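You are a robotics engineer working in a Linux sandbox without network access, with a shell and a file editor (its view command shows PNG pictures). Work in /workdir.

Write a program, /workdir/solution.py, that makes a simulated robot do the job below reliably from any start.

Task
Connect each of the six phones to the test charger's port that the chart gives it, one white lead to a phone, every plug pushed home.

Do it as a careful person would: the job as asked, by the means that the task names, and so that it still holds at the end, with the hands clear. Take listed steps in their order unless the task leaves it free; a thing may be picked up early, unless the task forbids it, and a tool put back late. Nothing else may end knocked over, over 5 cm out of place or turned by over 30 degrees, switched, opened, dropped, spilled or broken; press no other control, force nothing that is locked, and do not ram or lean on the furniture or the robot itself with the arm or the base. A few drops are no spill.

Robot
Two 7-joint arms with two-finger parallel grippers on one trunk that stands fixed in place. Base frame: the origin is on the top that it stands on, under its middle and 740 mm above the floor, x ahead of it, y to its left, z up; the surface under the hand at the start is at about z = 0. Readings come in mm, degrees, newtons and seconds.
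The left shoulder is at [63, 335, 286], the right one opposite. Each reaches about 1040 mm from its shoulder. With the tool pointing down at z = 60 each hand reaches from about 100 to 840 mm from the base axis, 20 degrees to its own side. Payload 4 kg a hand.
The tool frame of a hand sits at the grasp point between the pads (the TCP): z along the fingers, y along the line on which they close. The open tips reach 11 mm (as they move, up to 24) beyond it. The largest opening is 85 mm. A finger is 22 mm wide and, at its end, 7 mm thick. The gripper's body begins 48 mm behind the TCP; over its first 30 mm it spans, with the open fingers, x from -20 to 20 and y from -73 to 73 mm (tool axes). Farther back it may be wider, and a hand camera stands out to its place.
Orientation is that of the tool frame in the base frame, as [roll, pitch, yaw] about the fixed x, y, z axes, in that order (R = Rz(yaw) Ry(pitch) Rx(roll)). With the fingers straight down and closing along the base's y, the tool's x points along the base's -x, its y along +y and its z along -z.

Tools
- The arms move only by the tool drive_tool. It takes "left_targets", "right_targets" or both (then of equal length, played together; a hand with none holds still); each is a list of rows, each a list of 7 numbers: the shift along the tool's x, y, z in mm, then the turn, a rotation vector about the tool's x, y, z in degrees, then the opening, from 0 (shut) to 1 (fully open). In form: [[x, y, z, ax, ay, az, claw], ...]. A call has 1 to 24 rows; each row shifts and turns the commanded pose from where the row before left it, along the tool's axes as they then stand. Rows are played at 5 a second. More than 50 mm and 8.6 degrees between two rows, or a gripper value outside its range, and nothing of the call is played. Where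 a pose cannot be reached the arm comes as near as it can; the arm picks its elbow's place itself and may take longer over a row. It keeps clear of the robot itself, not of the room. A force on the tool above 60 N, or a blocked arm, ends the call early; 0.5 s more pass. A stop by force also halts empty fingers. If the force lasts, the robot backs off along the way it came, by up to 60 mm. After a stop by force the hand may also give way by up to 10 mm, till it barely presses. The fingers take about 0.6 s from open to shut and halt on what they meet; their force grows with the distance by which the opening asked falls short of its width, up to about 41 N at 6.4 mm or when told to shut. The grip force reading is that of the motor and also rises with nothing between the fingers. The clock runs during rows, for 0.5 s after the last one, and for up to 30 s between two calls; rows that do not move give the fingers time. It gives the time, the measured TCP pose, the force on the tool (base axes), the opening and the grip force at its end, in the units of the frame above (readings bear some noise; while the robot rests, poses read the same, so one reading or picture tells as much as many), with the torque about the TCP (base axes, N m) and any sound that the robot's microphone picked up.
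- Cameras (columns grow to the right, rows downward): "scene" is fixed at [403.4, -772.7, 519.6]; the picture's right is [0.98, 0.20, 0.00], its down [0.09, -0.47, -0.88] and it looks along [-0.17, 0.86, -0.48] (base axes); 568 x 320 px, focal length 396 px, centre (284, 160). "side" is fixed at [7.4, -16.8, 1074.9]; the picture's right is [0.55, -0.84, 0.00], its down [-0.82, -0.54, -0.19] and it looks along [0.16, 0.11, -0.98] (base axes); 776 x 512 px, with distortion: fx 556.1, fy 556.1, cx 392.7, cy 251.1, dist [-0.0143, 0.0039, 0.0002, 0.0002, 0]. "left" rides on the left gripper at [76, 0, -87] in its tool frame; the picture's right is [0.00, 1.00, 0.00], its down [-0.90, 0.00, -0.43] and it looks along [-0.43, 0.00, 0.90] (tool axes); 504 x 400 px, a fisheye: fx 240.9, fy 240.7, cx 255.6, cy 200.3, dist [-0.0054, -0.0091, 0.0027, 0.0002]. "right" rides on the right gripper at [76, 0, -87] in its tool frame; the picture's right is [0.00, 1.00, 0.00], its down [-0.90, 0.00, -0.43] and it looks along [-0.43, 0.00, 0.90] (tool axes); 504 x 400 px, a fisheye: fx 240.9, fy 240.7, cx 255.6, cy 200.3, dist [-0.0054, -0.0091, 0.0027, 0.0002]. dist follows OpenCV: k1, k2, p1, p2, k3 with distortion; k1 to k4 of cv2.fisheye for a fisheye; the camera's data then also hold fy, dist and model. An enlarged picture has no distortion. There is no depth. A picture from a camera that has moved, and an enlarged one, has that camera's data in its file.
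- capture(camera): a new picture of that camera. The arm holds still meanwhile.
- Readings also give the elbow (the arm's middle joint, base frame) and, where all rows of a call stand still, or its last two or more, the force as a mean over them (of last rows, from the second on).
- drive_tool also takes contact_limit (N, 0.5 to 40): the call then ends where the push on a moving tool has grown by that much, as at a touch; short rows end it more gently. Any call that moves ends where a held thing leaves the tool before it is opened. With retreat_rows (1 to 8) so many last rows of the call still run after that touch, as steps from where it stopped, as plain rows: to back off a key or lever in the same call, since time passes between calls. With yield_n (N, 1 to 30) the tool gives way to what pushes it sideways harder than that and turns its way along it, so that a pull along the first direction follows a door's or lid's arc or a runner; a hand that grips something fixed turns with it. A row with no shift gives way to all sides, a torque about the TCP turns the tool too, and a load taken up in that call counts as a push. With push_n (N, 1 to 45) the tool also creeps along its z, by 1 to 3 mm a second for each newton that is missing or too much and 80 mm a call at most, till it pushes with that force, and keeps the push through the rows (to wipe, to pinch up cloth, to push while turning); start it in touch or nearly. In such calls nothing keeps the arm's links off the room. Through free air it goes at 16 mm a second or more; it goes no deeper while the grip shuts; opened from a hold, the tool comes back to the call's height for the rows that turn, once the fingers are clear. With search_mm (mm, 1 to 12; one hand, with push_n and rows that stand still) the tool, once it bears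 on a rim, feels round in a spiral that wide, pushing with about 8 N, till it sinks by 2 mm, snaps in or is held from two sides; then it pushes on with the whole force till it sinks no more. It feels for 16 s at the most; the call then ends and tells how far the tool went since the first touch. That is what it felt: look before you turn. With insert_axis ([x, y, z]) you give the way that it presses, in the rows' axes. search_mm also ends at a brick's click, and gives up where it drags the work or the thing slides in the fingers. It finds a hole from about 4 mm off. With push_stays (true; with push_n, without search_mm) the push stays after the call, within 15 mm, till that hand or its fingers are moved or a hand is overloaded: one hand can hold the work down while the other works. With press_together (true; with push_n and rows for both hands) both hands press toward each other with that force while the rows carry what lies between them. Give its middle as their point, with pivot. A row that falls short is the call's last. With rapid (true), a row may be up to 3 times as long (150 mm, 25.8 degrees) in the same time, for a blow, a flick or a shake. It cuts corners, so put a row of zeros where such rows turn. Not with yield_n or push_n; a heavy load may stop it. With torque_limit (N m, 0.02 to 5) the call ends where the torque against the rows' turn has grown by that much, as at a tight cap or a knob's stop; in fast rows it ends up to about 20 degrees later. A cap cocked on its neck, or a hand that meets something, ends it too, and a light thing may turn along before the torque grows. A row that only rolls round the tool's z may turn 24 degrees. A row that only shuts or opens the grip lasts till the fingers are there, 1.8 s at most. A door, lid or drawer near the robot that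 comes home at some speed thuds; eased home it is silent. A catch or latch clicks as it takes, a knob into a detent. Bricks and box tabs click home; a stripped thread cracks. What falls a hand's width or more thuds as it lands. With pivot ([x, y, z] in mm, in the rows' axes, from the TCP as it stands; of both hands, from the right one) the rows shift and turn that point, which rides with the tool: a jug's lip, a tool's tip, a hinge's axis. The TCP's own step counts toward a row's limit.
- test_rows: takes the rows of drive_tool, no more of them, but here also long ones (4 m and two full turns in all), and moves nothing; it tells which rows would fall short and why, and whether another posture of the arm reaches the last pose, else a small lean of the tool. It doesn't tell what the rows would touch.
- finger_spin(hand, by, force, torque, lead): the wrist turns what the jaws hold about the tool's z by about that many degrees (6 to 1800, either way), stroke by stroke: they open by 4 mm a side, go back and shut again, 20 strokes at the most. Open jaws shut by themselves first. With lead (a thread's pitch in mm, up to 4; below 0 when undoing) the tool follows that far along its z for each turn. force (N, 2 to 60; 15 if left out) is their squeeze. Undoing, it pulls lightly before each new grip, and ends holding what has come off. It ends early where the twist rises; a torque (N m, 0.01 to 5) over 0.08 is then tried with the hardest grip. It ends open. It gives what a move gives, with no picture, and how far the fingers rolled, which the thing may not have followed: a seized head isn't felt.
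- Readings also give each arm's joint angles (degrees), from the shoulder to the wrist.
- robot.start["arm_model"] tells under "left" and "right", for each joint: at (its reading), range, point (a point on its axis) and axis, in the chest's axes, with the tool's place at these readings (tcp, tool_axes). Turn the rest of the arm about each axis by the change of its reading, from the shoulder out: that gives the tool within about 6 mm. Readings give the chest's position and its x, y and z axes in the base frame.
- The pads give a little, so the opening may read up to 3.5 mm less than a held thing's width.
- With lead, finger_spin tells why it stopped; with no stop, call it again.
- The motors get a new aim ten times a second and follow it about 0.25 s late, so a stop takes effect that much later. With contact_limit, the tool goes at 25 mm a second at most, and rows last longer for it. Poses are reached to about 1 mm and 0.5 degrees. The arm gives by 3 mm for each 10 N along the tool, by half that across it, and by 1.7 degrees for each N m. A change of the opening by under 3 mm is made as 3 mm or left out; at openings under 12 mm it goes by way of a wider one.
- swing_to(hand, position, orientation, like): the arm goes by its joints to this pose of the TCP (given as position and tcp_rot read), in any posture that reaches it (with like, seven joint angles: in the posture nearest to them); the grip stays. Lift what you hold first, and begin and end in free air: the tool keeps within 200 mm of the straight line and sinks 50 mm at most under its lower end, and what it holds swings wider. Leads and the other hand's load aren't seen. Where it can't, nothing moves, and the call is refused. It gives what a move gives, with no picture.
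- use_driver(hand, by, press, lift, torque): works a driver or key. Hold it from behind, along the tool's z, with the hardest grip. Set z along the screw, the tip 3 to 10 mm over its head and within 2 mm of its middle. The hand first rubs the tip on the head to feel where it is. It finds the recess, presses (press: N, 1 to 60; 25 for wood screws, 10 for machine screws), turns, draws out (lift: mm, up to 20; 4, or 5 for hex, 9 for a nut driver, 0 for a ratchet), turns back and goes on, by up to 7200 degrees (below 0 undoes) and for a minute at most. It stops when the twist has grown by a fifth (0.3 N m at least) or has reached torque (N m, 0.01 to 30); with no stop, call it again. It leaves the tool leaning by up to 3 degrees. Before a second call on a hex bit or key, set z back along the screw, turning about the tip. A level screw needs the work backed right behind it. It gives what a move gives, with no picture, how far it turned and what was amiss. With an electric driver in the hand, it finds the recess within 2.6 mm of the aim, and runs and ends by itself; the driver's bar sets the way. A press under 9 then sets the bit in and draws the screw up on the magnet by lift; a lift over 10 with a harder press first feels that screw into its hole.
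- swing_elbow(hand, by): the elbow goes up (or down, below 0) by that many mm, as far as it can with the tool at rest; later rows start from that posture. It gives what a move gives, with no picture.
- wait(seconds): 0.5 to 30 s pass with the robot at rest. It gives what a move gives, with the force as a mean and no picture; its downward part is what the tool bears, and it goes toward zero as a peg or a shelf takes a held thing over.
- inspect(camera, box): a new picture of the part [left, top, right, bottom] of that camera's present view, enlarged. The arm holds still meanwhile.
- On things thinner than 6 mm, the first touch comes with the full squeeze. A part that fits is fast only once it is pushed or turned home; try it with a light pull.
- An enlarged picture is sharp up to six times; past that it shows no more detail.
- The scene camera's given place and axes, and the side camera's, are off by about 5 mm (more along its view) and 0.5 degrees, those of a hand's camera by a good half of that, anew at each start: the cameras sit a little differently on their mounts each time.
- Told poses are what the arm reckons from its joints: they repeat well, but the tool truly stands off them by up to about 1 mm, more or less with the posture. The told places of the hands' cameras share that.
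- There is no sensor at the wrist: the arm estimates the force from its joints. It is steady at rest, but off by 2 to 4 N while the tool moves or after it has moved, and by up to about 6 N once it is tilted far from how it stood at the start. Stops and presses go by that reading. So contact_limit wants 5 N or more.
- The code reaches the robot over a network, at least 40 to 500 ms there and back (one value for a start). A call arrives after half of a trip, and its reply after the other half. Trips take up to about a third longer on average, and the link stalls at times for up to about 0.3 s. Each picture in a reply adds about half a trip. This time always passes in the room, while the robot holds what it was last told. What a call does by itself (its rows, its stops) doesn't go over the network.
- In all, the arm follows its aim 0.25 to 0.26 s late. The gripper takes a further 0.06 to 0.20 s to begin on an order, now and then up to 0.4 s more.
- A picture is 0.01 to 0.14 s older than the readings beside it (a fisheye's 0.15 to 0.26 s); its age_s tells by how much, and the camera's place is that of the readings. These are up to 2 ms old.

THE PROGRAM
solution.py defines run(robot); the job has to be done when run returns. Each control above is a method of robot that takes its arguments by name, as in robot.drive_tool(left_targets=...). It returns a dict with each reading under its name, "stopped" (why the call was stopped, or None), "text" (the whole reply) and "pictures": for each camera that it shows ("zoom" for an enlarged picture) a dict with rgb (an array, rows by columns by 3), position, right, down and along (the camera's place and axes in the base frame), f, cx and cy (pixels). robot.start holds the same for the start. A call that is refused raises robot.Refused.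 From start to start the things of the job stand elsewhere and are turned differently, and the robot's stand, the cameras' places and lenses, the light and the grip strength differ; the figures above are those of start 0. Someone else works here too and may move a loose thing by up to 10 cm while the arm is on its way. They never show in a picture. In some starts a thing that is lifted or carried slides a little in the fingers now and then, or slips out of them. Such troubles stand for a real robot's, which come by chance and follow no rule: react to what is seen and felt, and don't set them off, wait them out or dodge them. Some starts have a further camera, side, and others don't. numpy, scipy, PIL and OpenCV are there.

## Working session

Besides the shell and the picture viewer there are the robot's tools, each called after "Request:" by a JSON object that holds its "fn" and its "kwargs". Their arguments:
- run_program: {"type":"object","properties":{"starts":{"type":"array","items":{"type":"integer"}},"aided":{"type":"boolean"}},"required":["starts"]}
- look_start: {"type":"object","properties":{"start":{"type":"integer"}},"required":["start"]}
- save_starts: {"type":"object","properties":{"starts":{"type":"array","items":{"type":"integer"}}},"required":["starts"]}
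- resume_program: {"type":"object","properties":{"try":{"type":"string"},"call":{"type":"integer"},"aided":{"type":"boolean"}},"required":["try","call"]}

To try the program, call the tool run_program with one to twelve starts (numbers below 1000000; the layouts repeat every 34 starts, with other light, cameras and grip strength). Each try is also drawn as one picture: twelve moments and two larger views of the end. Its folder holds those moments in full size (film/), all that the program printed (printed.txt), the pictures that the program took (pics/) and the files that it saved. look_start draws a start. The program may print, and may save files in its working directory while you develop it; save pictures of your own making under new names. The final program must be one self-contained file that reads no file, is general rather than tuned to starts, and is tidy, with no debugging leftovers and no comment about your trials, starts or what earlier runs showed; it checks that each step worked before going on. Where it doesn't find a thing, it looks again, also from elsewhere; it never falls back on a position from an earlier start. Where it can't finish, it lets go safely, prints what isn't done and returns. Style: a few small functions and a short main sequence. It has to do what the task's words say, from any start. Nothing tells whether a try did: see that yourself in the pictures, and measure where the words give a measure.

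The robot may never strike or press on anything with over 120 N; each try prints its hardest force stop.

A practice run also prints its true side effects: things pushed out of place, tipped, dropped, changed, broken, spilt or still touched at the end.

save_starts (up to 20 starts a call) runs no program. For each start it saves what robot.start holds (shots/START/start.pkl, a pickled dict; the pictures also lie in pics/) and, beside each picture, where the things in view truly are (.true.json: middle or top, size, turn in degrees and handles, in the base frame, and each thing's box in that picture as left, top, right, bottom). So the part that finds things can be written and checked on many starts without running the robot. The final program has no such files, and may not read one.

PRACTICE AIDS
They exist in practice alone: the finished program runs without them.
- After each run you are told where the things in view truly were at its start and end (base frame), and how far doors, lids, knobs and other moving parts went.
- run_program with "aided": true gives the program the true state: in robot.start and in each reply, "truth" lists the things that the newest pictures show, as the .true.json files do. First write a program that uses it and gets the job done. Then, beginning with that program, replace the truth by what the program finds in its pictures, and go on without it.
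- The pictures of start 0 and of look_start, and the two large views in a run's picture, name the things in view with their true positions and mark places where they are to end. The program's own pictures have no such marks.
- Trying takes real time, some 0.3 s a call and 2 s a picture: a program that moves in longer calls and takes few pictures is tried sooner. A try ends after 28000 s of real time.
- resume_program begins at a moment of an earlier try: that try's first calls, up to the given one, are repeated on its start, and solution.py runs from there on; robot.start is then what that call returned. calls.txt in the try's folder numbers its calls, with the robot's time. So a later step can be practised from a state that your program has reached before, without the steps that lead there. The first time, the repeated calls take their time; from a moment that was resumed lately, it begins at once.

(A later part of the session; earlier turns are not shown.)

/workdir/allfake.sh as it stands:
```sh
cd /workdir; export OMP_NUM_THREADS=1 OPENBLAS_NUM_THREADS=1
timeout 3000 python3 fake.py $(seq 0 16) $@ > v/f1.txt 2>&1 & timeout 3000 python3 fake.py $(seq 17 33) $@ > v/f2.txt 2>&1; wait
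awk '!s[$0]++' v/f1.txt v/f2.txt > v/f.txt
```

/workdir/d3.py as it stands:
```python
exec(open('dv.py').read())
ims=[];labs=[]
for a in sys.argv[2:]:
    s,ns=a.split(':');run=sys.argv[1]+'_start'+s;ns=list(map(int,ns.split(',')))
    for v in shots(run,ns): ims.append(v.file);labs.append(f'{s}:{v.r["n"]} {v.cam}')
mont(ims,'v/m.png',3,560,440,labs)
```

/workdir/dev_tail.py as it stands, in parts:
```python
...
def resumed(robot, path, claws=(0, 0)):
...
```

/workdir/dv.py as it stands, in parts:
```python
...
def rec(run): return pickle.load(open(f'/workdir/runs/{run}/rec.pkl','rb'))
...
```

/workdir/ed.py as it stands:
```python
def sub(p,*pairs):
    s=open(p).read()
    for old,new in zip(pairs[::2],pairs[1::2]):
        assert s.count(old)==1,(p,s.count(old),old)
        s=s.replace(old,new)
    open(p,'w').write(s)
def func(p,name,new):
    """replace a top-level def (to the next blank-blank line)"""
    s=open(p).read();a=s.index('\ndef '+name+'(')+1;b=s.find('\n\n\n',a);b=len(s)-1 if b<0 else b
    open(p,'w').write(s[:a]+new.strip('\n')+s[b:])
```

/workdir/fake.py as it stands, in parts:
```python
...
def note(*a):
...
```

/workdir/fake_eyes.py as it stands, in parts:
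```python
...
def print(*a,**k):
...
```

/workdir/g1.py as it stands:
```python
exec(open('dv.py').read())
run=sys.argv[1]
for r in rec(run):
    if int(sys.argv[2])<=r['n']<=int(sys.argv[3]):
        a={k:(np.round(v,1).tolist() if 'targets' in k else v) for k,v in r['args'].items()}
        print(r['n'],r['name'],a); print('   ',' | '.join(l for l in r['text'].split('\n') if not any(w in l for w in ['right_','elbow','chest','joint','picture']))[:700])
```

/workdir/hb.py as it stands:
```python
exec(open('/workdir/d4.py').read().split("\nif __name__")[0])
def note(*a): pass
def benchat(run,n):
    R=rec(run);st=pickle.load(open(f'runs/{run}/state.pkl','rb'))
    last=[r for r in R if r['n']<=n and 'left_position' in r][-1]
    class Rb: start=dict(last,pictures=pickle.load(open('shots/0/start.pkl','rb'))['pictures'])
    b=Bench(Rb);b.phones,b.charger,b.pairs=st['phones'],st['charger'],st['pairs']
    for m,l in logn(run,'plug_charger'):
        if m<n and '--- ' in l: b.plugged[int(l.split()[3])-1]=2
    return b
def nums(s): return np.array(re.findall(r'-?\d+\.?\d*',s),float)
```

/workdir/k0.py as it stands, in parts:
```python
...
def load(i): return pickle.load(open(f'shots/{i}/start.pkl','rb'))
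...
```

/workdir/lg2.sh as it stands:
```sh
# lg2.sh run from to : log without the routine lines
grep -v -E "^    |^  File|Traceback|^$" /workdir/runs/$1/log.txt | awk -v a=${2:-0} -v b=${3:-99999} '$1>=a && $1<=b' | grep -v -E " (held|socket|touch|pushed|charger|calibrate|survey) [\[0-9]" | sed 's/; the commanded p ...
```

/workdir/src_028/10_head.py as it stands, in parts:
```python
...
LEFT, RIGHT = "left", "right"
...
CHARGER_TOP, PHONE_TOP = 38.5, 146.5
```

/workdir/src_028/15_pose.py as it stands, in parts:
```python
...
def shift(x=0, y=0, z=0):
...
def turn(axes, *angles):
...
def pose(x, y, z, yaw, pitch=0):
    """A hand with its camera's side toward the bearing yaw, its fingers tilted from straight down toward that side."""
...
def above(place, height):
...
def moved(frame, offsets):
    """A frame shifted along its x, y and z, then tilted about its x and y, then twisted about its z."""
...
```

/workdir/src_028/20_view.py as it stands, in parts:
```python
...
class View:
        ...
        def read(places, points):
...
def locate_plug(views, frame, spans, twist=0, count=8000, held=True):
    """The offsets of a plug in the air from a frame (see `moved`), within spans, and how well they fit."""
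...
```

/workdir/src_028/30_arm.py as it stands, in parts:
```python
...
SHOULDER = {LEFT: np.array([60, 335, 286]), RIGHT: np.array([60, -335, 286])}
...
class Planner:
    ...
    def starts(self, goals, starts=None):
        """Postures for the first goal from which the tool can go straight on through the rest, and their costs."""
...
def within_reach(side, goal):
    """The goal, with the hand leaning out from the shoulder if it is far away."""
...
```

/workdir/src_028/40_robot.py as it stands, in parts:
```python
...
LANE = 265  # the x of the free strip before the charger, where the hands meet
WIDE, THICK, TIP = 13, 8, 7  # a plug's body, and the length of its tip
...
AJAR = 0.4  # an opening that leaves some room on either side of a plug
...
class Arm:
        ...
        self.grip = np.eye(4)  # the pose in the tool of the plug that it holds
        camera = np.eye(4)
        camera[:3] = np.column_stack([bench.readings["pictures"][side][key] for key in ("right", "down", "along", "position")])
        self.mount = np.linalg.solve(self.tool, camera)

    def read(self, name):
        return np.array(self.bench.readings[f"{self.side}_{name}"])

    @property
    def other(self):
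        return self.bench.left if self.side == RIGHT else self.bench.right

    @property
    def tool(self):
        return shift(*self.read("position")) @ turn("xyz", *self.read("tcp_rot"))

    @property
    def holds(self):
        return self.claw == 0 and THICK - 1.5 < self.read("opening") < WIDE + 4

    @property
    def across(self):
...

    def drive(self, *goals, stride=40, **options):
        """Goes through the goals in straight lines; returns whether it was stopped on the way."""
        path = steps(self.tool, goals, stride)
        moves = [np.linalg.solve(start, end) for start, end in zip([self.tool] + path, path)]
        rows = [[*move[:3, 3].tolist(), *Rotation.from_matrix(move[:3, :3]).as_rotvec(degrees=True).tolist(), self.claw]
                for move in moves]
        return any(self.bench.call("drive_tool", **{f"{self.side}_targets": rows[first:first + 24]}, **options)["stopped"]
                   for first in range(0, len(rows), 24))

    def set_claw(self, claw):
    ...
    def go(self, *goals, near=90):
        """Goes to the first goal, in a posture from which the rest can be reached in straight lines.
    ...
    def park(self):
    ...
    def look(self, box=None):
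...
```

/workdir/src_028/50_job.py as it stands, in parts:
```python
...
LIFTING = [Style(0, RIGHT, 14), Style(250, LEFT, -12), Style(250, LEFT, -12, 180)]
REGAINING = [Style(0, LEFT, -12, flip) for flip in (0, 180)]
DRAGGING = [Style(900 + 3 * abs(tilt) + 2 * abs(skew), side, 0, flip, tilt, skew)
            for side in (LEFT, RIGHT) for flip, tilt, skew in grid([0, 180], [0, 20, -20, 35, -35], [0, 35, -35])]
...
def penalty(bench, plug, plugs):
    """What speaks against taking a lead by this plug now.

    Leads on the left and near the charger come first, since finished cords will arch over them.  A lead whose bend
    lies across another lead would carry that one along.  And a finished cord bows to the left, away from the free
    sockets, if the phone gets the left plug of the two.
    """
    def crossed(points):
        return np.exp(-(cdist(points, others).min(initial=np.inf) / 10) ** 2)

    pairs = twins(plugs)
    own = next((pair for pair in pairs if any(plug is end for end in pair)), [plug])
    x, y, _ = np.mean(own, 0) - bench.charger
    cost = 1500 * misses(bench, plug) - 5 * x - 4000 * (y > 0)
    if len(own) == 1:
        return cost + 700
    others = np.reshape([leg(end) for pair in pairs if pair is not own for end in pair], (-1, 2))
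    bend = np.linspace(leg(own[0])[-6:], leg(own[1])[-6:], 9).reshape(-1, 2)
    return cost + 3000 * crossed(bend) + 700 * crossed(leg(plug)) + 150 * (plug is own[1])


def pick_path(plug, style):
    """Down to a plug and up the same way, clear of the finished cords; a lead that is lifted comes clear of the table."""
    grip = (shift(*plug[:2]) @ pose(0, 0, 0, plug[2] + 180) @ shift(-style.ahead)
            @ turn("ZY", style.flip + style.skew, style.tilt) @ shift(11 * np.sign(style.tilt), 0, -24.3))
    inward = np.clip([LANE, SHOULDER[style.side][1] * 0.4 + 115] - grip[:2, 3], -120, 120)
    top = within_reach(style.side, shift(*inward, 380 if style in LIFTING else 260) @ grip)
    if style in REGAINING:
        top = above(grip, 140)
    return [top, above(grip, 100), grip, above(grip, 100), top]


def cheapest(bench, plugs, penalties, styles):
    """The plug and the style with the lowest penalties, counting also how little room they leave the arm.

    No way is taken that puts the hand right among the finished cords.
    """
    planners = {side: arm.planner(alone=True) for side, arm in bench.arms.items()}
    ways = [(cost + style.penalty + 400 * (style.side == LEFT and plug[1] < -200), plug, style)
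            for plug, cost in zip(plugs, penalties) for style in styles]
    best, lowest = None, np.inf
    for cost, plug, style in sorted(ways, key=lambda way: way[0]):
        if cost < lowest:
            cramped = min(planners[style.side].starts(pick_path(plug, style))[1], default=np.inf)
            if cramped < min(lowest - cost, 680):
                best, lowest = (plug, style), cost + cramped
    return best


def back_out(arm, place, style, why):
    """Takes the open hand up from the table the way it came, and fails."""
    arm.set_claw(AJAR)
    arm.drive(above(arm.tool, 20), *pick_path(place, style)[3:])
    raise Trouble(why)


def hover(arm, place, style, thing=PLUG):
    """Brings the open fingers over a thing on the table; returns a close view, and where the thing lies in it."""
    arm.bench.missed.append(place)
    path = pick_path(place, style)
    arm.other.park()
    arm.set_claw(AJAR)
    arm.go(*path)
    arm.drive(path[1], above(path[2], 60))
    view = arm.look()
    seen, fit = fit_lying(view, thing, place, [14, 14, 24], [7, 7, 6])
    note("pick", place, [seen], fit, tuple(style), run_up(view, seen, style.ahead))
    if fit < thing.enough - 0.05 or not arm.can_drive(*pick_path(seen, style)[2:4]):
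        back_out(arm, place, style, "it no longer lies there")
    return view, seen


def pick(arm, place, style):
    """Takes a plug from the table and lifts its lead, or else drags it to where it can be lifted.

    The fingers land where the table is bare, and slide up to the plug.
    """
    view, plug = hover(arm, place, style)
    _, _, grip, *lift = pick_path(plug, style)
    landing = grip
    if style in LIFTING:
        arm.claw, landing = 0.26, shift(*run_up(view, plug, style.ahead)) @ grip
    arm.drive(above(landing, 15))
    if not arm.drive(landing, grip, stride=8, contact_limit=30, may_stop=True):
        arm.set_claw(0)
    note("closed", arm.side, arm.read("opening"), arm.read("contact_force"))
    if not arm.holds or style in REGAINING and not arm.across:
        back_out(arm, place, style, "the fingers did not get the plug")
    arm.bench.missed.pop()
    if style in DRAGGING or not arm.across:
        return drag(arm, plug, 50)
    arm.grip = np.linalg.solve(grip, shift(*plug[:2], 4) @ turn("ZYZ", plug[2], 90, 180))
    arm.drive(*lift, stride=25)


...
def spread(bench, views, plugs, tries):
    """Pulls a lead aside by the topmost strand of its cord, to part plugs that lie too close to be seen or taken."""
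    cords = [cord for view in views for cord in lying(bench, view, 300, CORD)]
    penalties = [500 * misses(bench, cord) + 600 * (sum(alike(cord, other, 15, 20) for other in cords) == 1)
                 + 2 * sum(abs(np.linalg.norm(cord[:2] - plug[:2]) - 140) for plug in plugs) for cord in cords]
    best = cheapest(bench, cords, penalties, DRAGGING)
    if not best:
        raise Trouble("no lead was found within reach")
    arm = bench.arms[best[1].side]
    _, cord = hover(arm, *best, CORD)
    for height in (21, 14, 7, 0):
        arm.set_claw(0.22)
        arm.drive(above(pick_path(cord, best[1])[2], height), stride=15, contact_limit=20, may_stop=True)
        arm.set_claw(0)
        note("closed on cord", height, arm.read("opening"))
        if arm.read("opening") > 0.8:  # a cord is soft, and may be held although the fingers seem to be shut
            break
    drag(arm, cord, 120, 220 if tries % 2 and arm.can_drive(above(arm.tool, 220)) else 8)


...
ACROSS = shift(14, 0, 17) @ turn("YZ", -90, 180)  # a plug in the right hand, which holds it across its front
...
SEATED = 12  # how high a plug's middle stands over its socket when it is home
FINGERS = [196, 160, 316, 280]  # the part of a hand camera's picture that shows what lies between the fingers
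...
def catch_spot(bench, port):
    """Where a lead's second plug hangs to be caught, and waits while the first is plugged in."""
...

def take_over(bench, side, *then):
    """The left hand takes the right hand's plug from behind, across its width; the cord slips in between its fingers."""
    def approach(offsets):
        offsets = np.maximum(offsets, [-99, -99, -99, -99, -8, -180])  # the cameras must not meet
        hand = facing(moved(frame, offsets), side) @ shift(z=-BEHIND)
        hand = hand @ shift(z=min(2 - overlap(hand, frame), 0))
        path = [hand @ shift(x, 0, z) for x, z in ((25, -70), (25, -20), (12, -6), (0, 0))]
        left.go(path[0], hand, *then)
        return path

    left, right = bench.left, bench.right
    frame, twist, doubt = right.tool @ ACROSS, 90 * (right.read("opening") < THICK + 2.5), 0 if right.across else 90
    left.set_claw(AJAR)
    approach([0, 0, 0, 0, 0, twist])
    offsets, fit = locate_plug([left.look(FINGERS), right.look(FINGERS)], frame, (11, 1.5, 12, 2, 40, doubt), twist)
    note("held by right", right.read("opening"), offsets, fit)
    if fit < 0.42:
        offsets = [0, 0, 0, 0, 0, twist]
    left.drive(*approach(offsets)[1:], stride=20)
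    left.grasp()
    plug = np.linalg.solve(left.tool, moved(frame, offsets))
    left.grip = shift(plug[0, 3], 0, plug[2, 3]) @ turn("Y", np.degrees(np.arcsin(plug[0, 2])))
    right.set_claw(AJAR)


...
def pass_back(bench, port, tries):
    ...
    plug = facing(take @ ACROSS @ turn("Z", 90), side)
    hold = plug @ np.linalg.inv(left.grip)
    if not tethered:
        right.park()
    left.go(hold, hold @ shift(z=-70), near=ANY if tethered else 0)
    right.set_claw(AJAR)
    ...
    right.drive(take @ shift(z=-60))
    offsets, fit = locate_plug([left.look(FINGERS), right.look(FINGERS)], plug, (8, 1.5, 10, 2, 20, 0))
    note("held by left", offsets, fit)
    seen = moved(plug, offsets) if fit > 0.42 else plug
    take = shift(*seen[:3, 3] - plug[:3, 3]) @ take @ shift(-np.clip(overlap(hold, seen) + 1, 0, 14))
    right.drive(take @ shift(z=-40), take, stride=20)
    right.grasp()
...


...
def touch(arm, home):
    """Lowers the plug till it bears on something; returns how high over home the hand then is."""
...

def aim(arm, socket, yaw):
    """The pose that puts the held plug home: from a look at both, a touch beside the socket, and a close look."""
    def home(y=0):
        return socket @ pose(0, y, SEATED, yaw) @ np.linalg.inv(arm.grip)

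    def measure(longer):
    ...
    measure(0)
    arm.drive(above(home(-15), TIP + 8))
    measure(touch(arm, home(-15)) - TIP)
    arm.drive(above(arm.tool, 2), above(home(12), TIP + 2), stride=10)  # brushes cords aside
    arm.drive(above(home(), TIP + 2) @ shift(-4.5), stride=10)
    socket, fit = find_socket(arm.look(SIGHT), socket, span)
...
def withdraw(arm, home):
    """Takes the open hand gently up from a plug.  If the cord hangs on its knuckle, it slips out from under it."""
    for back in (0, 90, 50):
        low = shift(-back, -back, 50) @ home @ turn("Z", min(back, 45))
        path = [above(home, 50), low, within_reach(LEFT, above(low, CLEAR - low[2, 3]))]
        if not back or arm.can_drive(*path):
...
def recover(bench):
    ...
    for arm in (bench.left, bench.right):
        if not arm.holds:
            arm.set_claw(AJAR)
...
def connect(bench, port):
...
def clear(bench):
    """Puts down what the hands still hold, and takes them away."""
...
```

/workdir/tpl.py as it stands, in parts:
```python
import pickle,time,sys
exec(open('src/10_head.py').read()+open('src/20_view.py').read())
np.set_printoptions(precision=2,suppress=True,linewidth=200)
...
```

```bash
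cd /workdir && cat x4.py; ./lg2.sh 024_start23 400 480 150; ./lg2.sh 028_start50 470 566 170 | grep -v -e "--- "; python3 g1.py 028_start35 103 106 | cut -c1-900 | grep -o -E "^[0-9]+ [a-z_]+|left_position[^|]*|left_contact_force[^|]*|left_joint[^|]*|stopped.*" | tr '\n' ' '
```

```text
def locate(robot):
    import glob
    for f in glob.glob('/workdir/runs/024_start*/rec.pkl'):
        for r in pickle.load(open(f, 'rb')):
            if 'left_position' in r and abs(r['clock'] - robot.start['clock']) < 3 and np.allclose(r['left_joint angles'], robot.start['left_joint angles'], atol=.3): return f[:-8], r['n']
def DEV(robot):
    run, n = locate(robot); note(run, n)
    b = resumed(robot, run + '/state.pkl', (0 if robot.start['left_opening'] < 17 else AJAR, AJAR))
    ports = [int(l.split()[3]) - 1 for l in open(run + '/log.txt') if '--- ' in l and 'plug_charger' in l and int(l.split()[0]) < n]
    for p in ports: b.plugged[p] = 2
    if b.left.holds:
        home = b.left.tool; b.left.set_claw(AJAR)
        try: withdraw(b.left, home)
        finally: robot.capture(camera='side'); b.left.look()
        b.left.park(); robot.capture(camera='side')
    else:
        for tries in range(4):
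            try: take_lead(b, 4, tries)
            except Trouble as t: note('TROUBLE', t); recover(b)
            if b.left.holds or b.right.holds: break
400 833 --- 6 plug_phone
408 841 close [-0.18 0.69 0.00] 2.61
413 847 ! heard: snap
415 850 --- 6 pass_second_plug
419 863 held by right [14.1] [-0.24 0.68 0.67 -0.31 0.61 -55.1] 0.67
423 873 closed left [14.8]
425 876 --- 6 pass_back
426 877 ! row 3 (left hand): the held thing left the tool heard: thud
426 877 TROUBLE 6 pass_back row 3 (left hand): the held thing left the tool
428 880 --- 6 regain_second_plug
433 902 regain ([258.0 -136.3 167.6])
437 918 pick [258.0 -136.3 167.6] ([258.2 -138.6 168.9]) (0 left -12 180 0 0) [-0.00 0.00 0.00]
440 923 closed left [7.6]
441 925 --- 6 pass_back
447 943 held by left [-6.2 -1.50 -2.8 1.45 -11.7 0.00] 0.41
449 946 closed right [13.3]
453 953 --- 6 pass_second_plug
457 967 held by right [12.9] [-1.17 -0.14 3.7 0.13 0.05 0.00] 0.59
460 972 closed left [12.9]
462 975 --- 6 plug_charger
471 984 close [-0.73 0.56 0.00] 2.76
477 992 ! heard: snap
480 995 --- 5 take_lead
475 1140 plugs 3 ([484.0 -29.0 -82.0] [260.0 -260.0 -83.0])
480 1170 pick [260.2 -260.4 -83.3] ([252.2 -243.5 -82.3]) 0.62 (250 left -12 0 0 0) [0.00 -0.00 -0.00]
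481 1174 TROUBLE 5 take_lead it no longer lies there
504 1264 plugs 6 ([484.0 -28.0 -82.0] [260.0 -260.0 -83.0])
509 1286 pick [260.0 -259.7 -82.9] ([252.2 -242.8 -82.1]) 0.60 (250 left -12 0 0 0) [0.00 -0.00 -0.00]
510 1290 TROUBLE 5 take_lead it no longer lies there
533 1373 plugs 6 ([484.0 -28.0 -82.0])
538 1408 pick [249.4 -156.8 87.5] ([249.2 -147.7 84.4]) 0.76 (900.00 left 0 0.00 0.00 0.00) [0.00 0.00 0.00]
541 1413 closed on cord 21 [0.00]
544 1417 closed on cord 14 [2.4]
544 1417 drag ([199.2 2.3 84.4] (0 right 14 0 0 0)) 8
558 1462 plugs 3 ([197.0 57.0 76.0] [276.0 -41.0 44.0] [484.0 -27.0 -82.0])
562 1480 pick [196.8 57.3 75.8] ([196.5 57.0 76.1]) 0.96 (0 right 14 0 0 0) [0.00 0.00 0.00]
565 1484 closed right [13.2] [0.60 0.70 1.20]
103 drive_tool left_position: [391.3, 211.7, 118.2]  left_contact_force: [1.2, 0.7, -1.1]  104 drive_tool left_position: [391.8, 211.1, 189.1]  left_contact_force: [0.9, 0.3, -0.7]  105 drive_tool left_position: [392.1, 211.4, 201.9]  left_contact_force: [1.7, 1.3, -3.4]  stopped in row 7 (left hand): the force on the tool changed by as much as was asked; the commanded pose now lies on the row's line, as far along as the tool got 106 wait left_position: [392.0, 211.4, 201.8]  left_contact_force: [1.6, 1.2, -2.9]  
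```

```bash
cd /workdir && cat > h3.py <<'EOF'
exec(open('hb.py').read())
R=rec('028_start35')
for r in R:
    if 101<=r['n']<=109 and 'left_position' in r: print(r['n'],r['name'],np.array(r['left_joint angles']).round(),r['left_position'],r['left_contact_force'])
import glob
for f in sorted(glob.glob('runs/02[678]_start*/log.txt')):
    for l in open(f):
        if 'caught [' in l: print(f[5:-8],l.strip())
EOF
python3 h3.py; python3 d3.py 028 50:480,538 35:100 2>&1 | tail -1; ls runs/028_start35/pics | grep side | head -3
```

```text
101 drive_tool [  2.  31. -23. 121.  21.  33. 149.] [391.2, 211.0, 73.7] [-2.1, 0.6, 12.8]
102 drive_tool [  2.  31. -23. 121.  21.  33. 149.] [391.1, 211.0, 73.7] [2.1, 0.0, -0.3]
103 drive_tool [ -2.  26. -28. 118.  17.  41. 153.] [391.3, 211.7, 118.2] [1.2, 0.7, -1.1]
104 drive_tool [ -6.  19. -32. 112.  12.  55. 158.] [391.8, 211.1, 189.1] [0.9, 0.3, -0.7]
105 drive_tool [ -6.  18. -32. 110.  11.  57. 159.] [392.1, 211.4, 201.9] [1.7, 1.3, -3.4]
106 wait [ -6.  18. -32. 110.  11.  57. 159.] [392.0, 211.4, 201.8] [1.6, 1.2, -2.9]
107 swing_to [ -6.  18. -32. 110.  11.  57. 159.] [392.0, 211.4, 201.8] [1.5, 1.2, -2.9]
108 swing_to [ -6.  18. -32. 110.  11.  57. 159.] [392.0, 211.4, 201.8] [1.5, 1.2, -2.9]
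109 swing_to [ 18. -23.  -3. 104.  -5.  84.  77.] [257.0, 223.1, 420.3] [1.2, -0.3, -0.3]
028_start35 105   239 caught [392.1 211.4 201.9] [1.7 1.30 -3.4]
000_side.json
000_side.png
228_side.json
```

View /workdir/v/m.png

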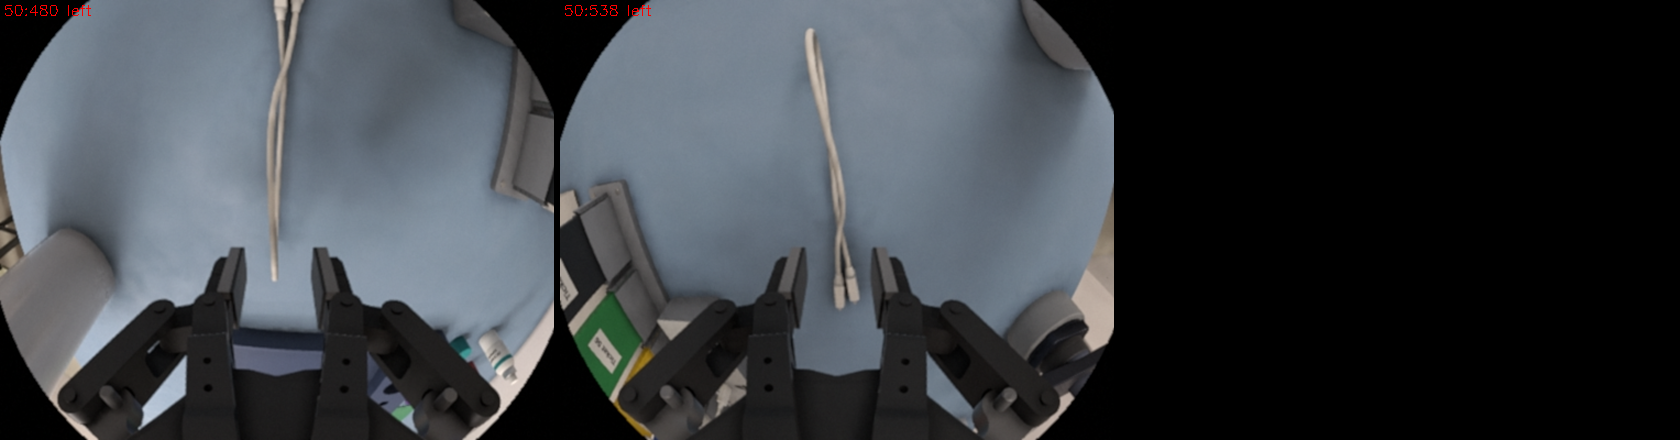

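```bash
cd /workdir && cat > p1.py <<'EOF'
from ed import *
V,J,R='src/20_view.py','src/50_job.py','src/40_robot.py'
sub(J,'''    Leads on the left and near the charger come first, since finished cords will arch over them.  A lead whose bend
    lies across another lead would carry that one along.  And a finished cord bows to the left, away from the free
    sockets, if the phone gets the left plug of the two.
''','''    Leads on the left and near the charger come first, since finished cords will arch over them; a stray one there
    may even lie on a port.  A lead whose bend lies across another lead would carry that one along.  And a finished
    cord bows to the left, away from the free sockets, if the phone gets the left plug of the two.
''','''        return cost + 700
''','''        return cost + 700 - 1500 * (x > -80)
''')
func(J,'pick_path','''def way_up(plug, style):
    """The grip on a lying plug and the way up from it, by the lane; a lead that is lifted comes clear of the table."""
    grip = (shift(*plug[:2]) @ pose(0, 0, 0, plug[2] + 180) @ shift(-style.ahead)
            @ turn("ZY", style.flip + style.skew, style.tilt) @ shift(11 * np.sign(style.tilt), 0, -24.3))
    if style in REGAINING:
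        return [grip, above(grip, 100), above(grip, 140)]
    x, y = np.clip([LANE, SHOULDER[style.side][1] * 0.4 + 115] - grip[:2, 3], -120, 120)
    top = within_reach(style.side, shift(x, y, 380 if style in LIFTING else 260) @ grip)
    return [grip, above(grip, 100), shift(x, 0, 180) @ grip, top]


def down_and_up(plug, style):
    path = way_up(plug, style)
    return path[:0:-1] + path
''')
sub(J,'starts(pick_path(plug, style))','starts(down_and_up(plug, style))',
'*pick_path(place, style)[3:])','*way_up(place, style)[1:])',
'''    path = pick_path(place, style)
    arm.other.park()
    arm.set_claw(AJAR)
    arm.go(*path)
    arm.drive(path[1], above(path[2], 60))
''','''    grip, *lift = way_up(place, style)
    arm.other.park()
    arm.set_claw(AJAR)
    arm.go(*down_and_up(place, style))
    arm.drive(*lift[-2::-1], above(grip, 60))
''','*pick_path(seen, style)[2:4]','*way_up(seen, style)[:2]','_, _, grip, *lift = pick_path(plug, style)','grip, *lift = way_up(plug, style)',
'pick_path(cord, best[1])[2]','way_up(cord, best[1])[0]',
'if not arm.holds or style in REGAINING and not arm.across:','if not arm.holds:',
'if style in DRAGGING or not arm.across:','if style in DRAGGING or style in LIFTING and not arm.across:',
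# find_between
'''def take_over(bench''','''def find_between(arm, frame):
    """The offsets from a frame of the plug between a hand's fingers, as both hands' cameras show it."""
    views = [hand.look(FINGERS) for hand in arm.bench.arms.values()]
    offsets, fit = locate_plug(views, frame, (11, 1.5, 12, 2, 40, 0 if arm.across else 90), arm.twist)
    note("held by", arm.side, arm.read("opening"), offsets, fit)
    return offsets if fit > 0.42 else [0, 0, 0, 0, 0, arm.twist]


def take_over(bench''',
'''    left, right = bench.left, bench.right
    frame, twist, doubt = right.tool @ ACROSS, 90 * (right.read("opening") < THICK + 2.5), 0 if right.across else 90
    left.set_claw(AJAR)
    approach([0, 0, 0, 0, 0, twist])
    offsets, fit = locate_plug([left.look(FINGERS), right.look(FINGERS)], frame, (11, 1.5, 12, 2, 40, doubt), twist)
    note("held by right", right.read("opening"), offsets, fit)
    if fit < 0.42:
        offsets = [0, 0, 0, 0, 0, twist]
''','''    left, right, frame = bench.left, bench.right, bench.right.tool @ ACROSS
    left.set_claw(AJAR)
    approach([0, 0, 0, 0, 0, right.twist])
    offsets = find_between(right, frame)
''','''    offsets, fit = locate_plug([left.look(FINGERS), right.look(FINGERS)], plug, (8, 1.5, 10, 2, 20, 0))
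    note("held by left", offsets, fit)
    seen = moved(plug, offsets) if fit > 0.42 else plug
''','''    seen = moved(plug, find_between(left, plug))
''',
# sweep
'''    def home(y=0):
        return socket @ pose(0, y, SEATED, yaw) @ np.linalg.inv(arm.grip)
''','''    def home(x=0, y=0):
        return socket @ pose(x, y, SEATED, yaw) @ np.linalg.inv(arm.grip)
''','''    arm.drive(above(home(-15), TIP + 8))
    measure(touch(arm, home(-15)) - TIP)
    arm.drive(above(arm.tool, 2), above(home(12), TIP + 2), stride=10)  # brushes cords aside
''','''    if fit <= 0.6 and socket[2, 3] < PHONE_TOP:
        for y in (0, -15):
            sweep(arm, home(-45, y), home(6, y))
    arm.drive(above(home(y=-15), TIP + 8))
    measure(touch(arm, home(y=-15)) - TIP)
    arm.drive(above(arm.tool, 2), above(home(y=12), TIP + 2), stride=10)  # brushes cords aside
''','''def aim(arm, socket''','''def sweep(arm, start, end):
    """Pushes a stray plug off a port with the tip of the held one, between two poses that would put that home."""
    arm.drive(above(start, TIP + 15), above(start, TIP + 4), above(end, TIP + 4), contact_limit=6, may_stop=True)
    arm.drive(above(arm.tool, 15))


def aim(arm, socket''',
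'''    for back in (0, 90, 50):
        low = shift(-back, -back, 50) @ home @ turn("Z", min(back, 45))
''','''    for back, twist in ((0, 0), (90, 45), (50, 45), (90, 0), (50, 0)):
        low = shift(-back, -back, 50) @ home @ turn("Z", twist)
''')
sub(R,'''    def drive(self''','''    @property
    def twist(self):
        """How far a held plug is likely to be twisted from lying with its width between the fingers."""
        return 90 * (self.read("opening") < THICK + 2.5)

    def drive(self''')
EOF
python3 p1.py; grep -n pick_path src/*; cat > x6.py <<'EOF'

def locate(robot):
    import glob
    for f in glob.glob('/workdir/runs/0[23]*_start*/rec.pkl'):
        if f.split('/')[3] not in RUNS: continue
        for r in pickle.load(open(f, 'rb')):
            if 'left_position' in r and abs(r['clock'] - robot.start['clock']) < 3 and np.allclose(r['left_joint angles'], robot.start['left_joint angles'], atol=.3): return f[:-8], r['n']
RUNS = ['028_start40']
def DEV(robot):
    run, n = locate(robot); note(run, n)
    b = resumed(robot, run + '/state.pkl', [0 if robot.start[h + '_opening'] < 17 else AJAR for h in (LEFT, RIGHT)])
    port = None; count = 0
    for l in open(run + '/log.txt'):
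        if l.split()[0].isdigit() and int(l.split()[0]) <= n:
            if '--- ' in l: port = int(l.split()[3]) - 1
            if 'heard: snap' in l: b.plugged[port] += 1
            if ' plugs ' in l: b.lying = list(np.array(re.findall(r'-?\d+\.?\d*', l.split('(')[1]), float).reshape(-1, 3))
    note(b.plugged)
    for port in [p for p in sorted(range(6), key=lambda port: -catch_spot(b, port)[1, 3]) if b.plugged[p] < 2][:2]:
        connect(b, port)
    clear(b); note('FINISHED', b.plugged)
EOF
python3 build.py dev x6.py; grep -n -E "^ *(2[2-5]|20[3-6]|8[6-9]) " runs/028_start40/calls.txt | cut -c1-100; (nohup bash allfake.sh -t > /dev/null 2>&1 &)
```

```text
1366 lines
22:22 85.8 s drive_tool
23:23 87.7 s wait
24:24 89.4 s drive_tool
25:25 91.1 s drive_tool
86:86 257.8 s drive_tool
87:87 259.5 s drive_tool
88:88 261.4 s drive_tool
89:89 262.9 s drive_tool
203:203 422.8 s drive_tool
204:204 424.6 s drive_tool
205:205 425.9 s drive_tool
206:206 427.6 s drive_tool
```

Request:
{"fn": "resume_program", "kwargs": {"try": "028_start40", "call": 205}}

```text
start 40: the program ran to its end; ended at 953 s after 195 calls; force stops 0; side effects: none; picture: runs/029_start40/film.png
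truly, at the start (base frame, mm): white charging lead middle [105.0, 197.0, 2.0]; charging lead plug middle [135.0, 91.0, 4.0], turned 27.0 degrees; charging lead plug middle [172.0, 110.0, 4.0], turned 27.0 degrees; white charging lead middle [250.0, 272.0, 2.0]; charging lead plug middle [209.0, 170.0, 4.0], turned -11.0 degrees; charging lead plug middle [251.0, 162.0, 4.0], turned -11.0 degrees; white charging lead middle [339.0, 347.0, 2.0]; charging lead plug middle [365.0, 240.0, 4.0], turned 25.0 degrees; charging lead plug middle [403.0, 257.0, 4.0], turned 25.0 degrees; white charging lead middle [208.0, -231.0, 2.0]; charging lead plug middle [156.0, -134.0, 4.0], turned 17.0 degrees; charging lead plug middle [197.0, -121.0, 4.0], turned 17.0 degrees; white charging lead middle [296.0, -250.0, 2.0]; charging lead plug middle [286.0, -140.0, 4.0], turned -5.0 degrees; charging lead plug middle [327.0, -144.0, 4.0], turned -5.0 degrees; white charging lead middle [387.0, -248.0, 2.0]
truly, at the end (base frame, mm): white charging lead middle [105.0, 197.0, 2.0]; charging lead plug middle [135.0, 91.0, 4.0], turned 27.0 degrees; charging lead plug middle [172.0, 110.0, 4.0], turned 27.0 degrees; white charging lead middle [422.0, 168.0, 87.0]; charging lead plug middle [353.0, 152.0, 51.0], turned 100.0 degrees; charging lead plug middle [466.0, 165.0, 159.0], turned 88.0 degrees; white charging lead middle [391.0, 216.0, 116.0]; charging lead plug middle [359.0, 110.0, 51.0], turned -81.0 degrees; charging lead plug middle [467.0, 245.0, 159.0], turned 87.0 degrees; white charging lead middle [208.0, -231.0, 2.0]; charging lead plug middle [156.0, -134.0, 4.0], turned 17.0 degrees; charging lead plug middle [197.0, -121.0, 4.0], turned 17.0 degrees; white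 charging lead middle [296.0, -250.0, 2.0]; charging lead plug middle [286.0, -140.0, 4.0], turned -5.0 degrees; charging lead plug middle [327.0, -144.0, 4.0], turned -5.0 degrees; white charging lead middle [387.0, -248.0, 2.0]
```

```bash
cd /workdir; d=$(ls -td runs/*/ | head -1); echo $d; grep -v -E "^    |^$" $d/log.txt | cut -c1-150 | grep -v -E "pushed|calibrate" | head -70
```

```text
runs/029_start40/
  0     0 /workdir/runs/028_start40 205
  0     0 (1 0 0 0 0 0)
  0     0 --- 1 regain_second_plug
  3   437 regain ([247.5 100.8 154.0])
  7   456 pick [247.5 100.8 154.0] ([248.6 98.3 157.4]) 0.92 (0 left -12 180 0 0) [-0.00 0.00 0.00]
 10   462 closed left [14.8] [-1.00 -1.00 1.8]
 11   464 --- 1 pass_back
 16   484 held by left [14.8] [7.3 0.36 3.7 -2.0 0.19 4.8] 0.49
 18   489 closed right [8.8]
 22   497 --- 1 pass_second_plug
 25   508 held by right [7.5] [-0.38 0.46 -1.9 -0.29 0.43 90.0] 0.59
 28   514 closed left [12.7]
 30   518 --- 1 plug_charger
 32   519 charger [367.4 46.1 7.4] 1.79
 34   521 socket [351.2 157.7 38.5] 0.29
 34   521 held 22.59 -0.54 0.89 0.86
 40   538 held 19.21 1.76 -0.30 0.83
 43   541 close [0.76 -6.5 0.00] 2.92
 46   546 touch [-0.35 -0.27 -4.6]
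 48   549   ! drive_tool  heard: snap
 54   567 --- 2 take_lead
 67   618 plugs 3 ([400.0 248.0 -16.0] [174.0 110.0 -64.0] [137.0 92.0 -64.0] [286.0 -142.0 84.0] [198.0 -123.0 107.0] [158.0 -135.0 107.0] [328.0 -14
 71   641 pick [399.6 248.3 -15.8] ([396.8 247.2 -17.6]) 0.92 (1030.00 right 0 0.00 -20.00 35.00) [0.00 -0.00 -0.00]
 74   647 closed right [13.3] [-1.30 0.50 0.90]
 74   647 drag ([246.8 247.2 -17.6] (0 right 14 0 0 0)) 8
 77   660 --- 2 take_lead
 89   703 plugs 3 ([299.0 277.0 -1.00] [177.0 111.0 -64.0] [140.0 92.0 -64.0] [198.0 -123.0 107.0] [286.0 -142.0 84.0] [157.0 -135.0 107.0] [328.0 -14
 93   726 pick [298.5 277.2 -1.11] ([293.5 275.5 -1.26]) 0.96 (0 right 14 0 0 0) [0.00 -0.00 -0.00]
 96   732 closed right [13.3] [-1.00 -0.30 2.1]
 97   736 --- 2 pass_first_plug
102   749 held by right [12.7] [-1.12 0.29 0.48 0.84 -3.2 0.00] 0.76
105   756 closed left [12.7]
107   759 --- 2 catch_second_plug
117   792 hanging at [2.4 8.2 -6.3 1.17 -1.16 -44.2] 0.82
125   808 hanging at [2.8 8.8 -6.2 1.07 -1.6 -44.4] 0.82
127   813 closed right [14.3]
128   814 --- 2 plug_phone
131   820 socket [468.2 244.7 146.5] 2.44
131   820 held 23.59 0.06 2.48 1.30
133   824 held 24.82 -0.73 2.67 1.28
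136   827 close [0.05 -0.11 0.00] 2.40
139   831 touch [-0.49 0.52 -6.2]
142   837   ! drive_tool  heard: snap
145   846 --- 2 pass_second_plug
149   857 held by right [14.3] [-0.28 0.32 -0.24 -0.27 -0.51 48.2] 0.80
153   871 closed left [13.3]
155   874 --- 2 plug_charger
157   876 charger [364.9 45.6 8.9] 1.71
159   878 socket [357.3 109.5 38.5] 1.98
159   878 held 23.36 1.24 0.74 1.02
161   882 held 22.59 1.76 0.48 1.05
164   885 close [-0.38 -0.65 0.00] 3.06
167   890 touch [-0.24 -0.45 -6.8]
172   897 TROUBLE 2 plug_charger the plug did not go home
173   898 --- 2 plug_charger
175   900 charger [365.4 45.9 9.0] 1.71
177   902 socket [357.1 109.4 38.5] 1.96
177   902 held 22.59 1.66 0.89 1.00
179   906 held 22.18 1.94 0.78 1.01
182   909 close [-0.39 0.13 0.00] 2.91
185   913 touch [-0.52 0.02 -5.4]
187   917   ! drive_tool  heard: snap
195   953 FINISHED (2 2 0 0 0 0)
195   953 END real 1412.64
```

```bash
cd /workdir; pgrep -f fake.py; cut -c1-170 v/f.txt | grep -v -E "drag \(|^[0-9]+ \["; grep -E "^[0-9]+ \[" v/f.txt | sed -E 's/\[[^]]*\]//g; s/ +/ /g; s/ 1[012] T//; s/cpu [0-9]+//' | tr '\n' '|'
```

```text
  0 take_lead/pick r rows room 1 (box10 ball21 at2) arm 294  [ 99. -54.  24.] [ 50.  40. -45. 137.  68.  30. 100.]
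  0 take_lead/pick r rows room 1 (box10 ball21 at1) arm 295  [ 99. -54.  24.] [ 50.  40. -45. 137.  68.  30. 100.]
  1 plug_charger/plug_in/withdraw l rows room 177 (box8 ball21 at0) arm 310 LIMIT [393. 216. 290.] [ -5.   9. -29. 101.   4.  71. 166.]
  5 take_lead/pick/drag r rows room 51 (box11 ball8 at2) arm 6  [133. 164. 128.] [ 76.  47. -28.  77.  35.  78.  31.]
  10 take_lead/pick l rows room 2 (box10 ball22 at2) arm 237  [130. -10.  24.] [  39.   51.  -59.  124. -113.  -47.   -9.]
  10 take_lead/pick l rows room 2 (box10 ball22 at1) arm 237  [130. -10.  24.] [  39.   51.  -59.  124. -113.  -47.   -9.]
  11 take_lead/looks l swing room 10 (box1 ball13 at0) arm 575  [122. 515. 228.] [-14.  13.  71. 121. -11.  75.  -5.]
  12 survey l swing room 15 (box1 ball6 at0) arm 269  [520. 335. 520.] [ -7. -10.  -6.  93.  -2.  52.   2.]
0 966  r r r r r r|1 983  l r r r r r|2 983  r r l r r l|3 1089  l l lD l r r r|4 953  r r r r r r|5 1056  r rD r rD r r r r|6 973  r r r r r l|7 940  r r r r r r|8 940  r r r r r r|9 979  r r r r l r|10 1009  r r r r r lD r|11 1172  l rD lD l lD l r r r|12 933  r r r r r r|13 997  l r l r r r|14 949  r r r r r r|15 1037  r r r l l r|16 964  r r r r l r|17 1013  r r r r r rD r|18 1020  r r r r r rD r|19 940  r r r r r r|20 987  r r r l r r|21 938  r r r r r r|22 1028  l rD r r r r r|23 936  r r r r r r|24 945  r r r r r r|25 1076  l l lD l r r r|26 951  r r r r r r|27 935  r r r r r r|28 958  r r r r r r|29 998  r r r l l r|30 1028  l r rD r r r r|31 979  r r r r l r|32 979  r r r l r r|33 986  r r r l r r|
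```

```bash
cd /workdir && cat > p1.py <<'EOF'
from ed import *
J='src/50_job.py'
sub(J,'''    top = within_reach(style.side, shift(x, y, 380 if style in LIFTING else 260) @ grip)
    return [grip, above(grip, 100), shift(x, 0, 180) @ grip, top]
''','''    ways = [(x, y / 3, 180), (x, y, 380 if style in LIFTING else 260)]
    return [grip, above(grip, 100), *(within_reach(style.side, shift(*way) @ grip) for way in ways)]
''')
EOF
python3 p1.py; export OMP_NUM_THREADS=1; (timeout 560 python3 fake.py 5 22 2 -t | cut -c1-170 > v/a.txt &  timeout 560 python3 fake.py 30 13 11 -t | cut -c1-170 > v/b.txt; wait); cat v/a.txt v/b.txt
```

```text
   5 drag (array([172.,  78., -72.]), Style(penalty=0, side='right', ahead=14, flip=0, tilt=0, skew=0)) 8
   5 drag (array([182.,  65., -72.]), Style(penalty=0, side='right', ahead=14, flip=0, tilt=0, skew=0)) 8
5 [414.  44.   0.] [334.  37.  -6.] 10 T 1054 cpu 90 r rD r rD r r r r
22 [492. 197.   0.] [369. 181.  12.] 10 T 983 cpu 53 l r r r r r
2 [466.  -5.   0.] [354. -28.   0.] 12 T 982 cpu 57 r r l r r l
30 [477. 191.   0.] [363. 183.   8.] 10 T 983 cpu 62 l r r r r r
13 [469. 192.   0.] [389. 180.   6.] 10 T 996 cpu 54 l r l r r r
   11 drag (array([190., 259., -90.]), Style(penalty=0, side='right', ahead=14, flip=0, tilt=0, skew=0)) 8
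   11 drag (array([208., 289., -81.]), Style(penalty=0, side='right', ahead=14, flip=0, tilt=0, skew=0)) 8
   11 drag (array([198., 258., -89.]), Style(penalty=0, side='right', ahead=14, flip=0, tilt=0, skew=0)) 8
   11 drag (array([216., 534., -82.]), Style(penalty=250, side='left', ahead=-12, flip=0, tilt=0, skew=0)) 8
  11 take_lead/looks l swing room 10 (box1 ball13 at0) arm 575  [122. 515. 228.] [-14.  13.  71. 121. -11.  75.  -5.]
11 [469. 291.  -0.] [357. 306.  -1.] 12 T 1176 cpu 106 l rD rD rD lD l r r r r
```

```bash
cd /workdir; python3 build.py dev && sed -n '/^def way_up/,/^def cheapest/p' src/50_job.py; ls runs | tail -3; pgrep -f fake.py
```

```text
1345 lines
def way_up(plug, style):
    """The grip on a lying plug and the way up from it, by the lane; a lead that is lifted comes clear of the table."""
    grip = (shift(*plug[:2]) @ pose(0, 0, 0, plug[2] + 180) @ shift(-style.ahead)
            @ turn("ZY", style.flip + style.skew, style.tilt) @ shift(11 * np.sign(style.tilt), 0, -24.3))
    if style in REGAINING:
        return [grip, above(grip, 100), above(grip, 140)]
    x, y = np.clip([LANE, SHOULDER[style.side][1] * 0.4 + 115] - grip[:2, 3], -120, 120)
    ways = [(x, y / 3, 180), (x, y, 380 if style in LIFTING else 260)]
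    return [grip, above(grip, 100), *(within_reach(style.side, shift(*way) @ grip) for way in ways)]


def down_and_up(plug, style):
    path = way_up(plug, style)
    return path[:0:-1] + path


def cheapest(bench, plugs, penalties, styles):
028_start55
028_start57
029_start40
```

```bash
cd /workdir && cp -r src src_030 && (nohup bash allfake.sh -t > /dev/null 2>&1 &)
```

```text
(no output)
```

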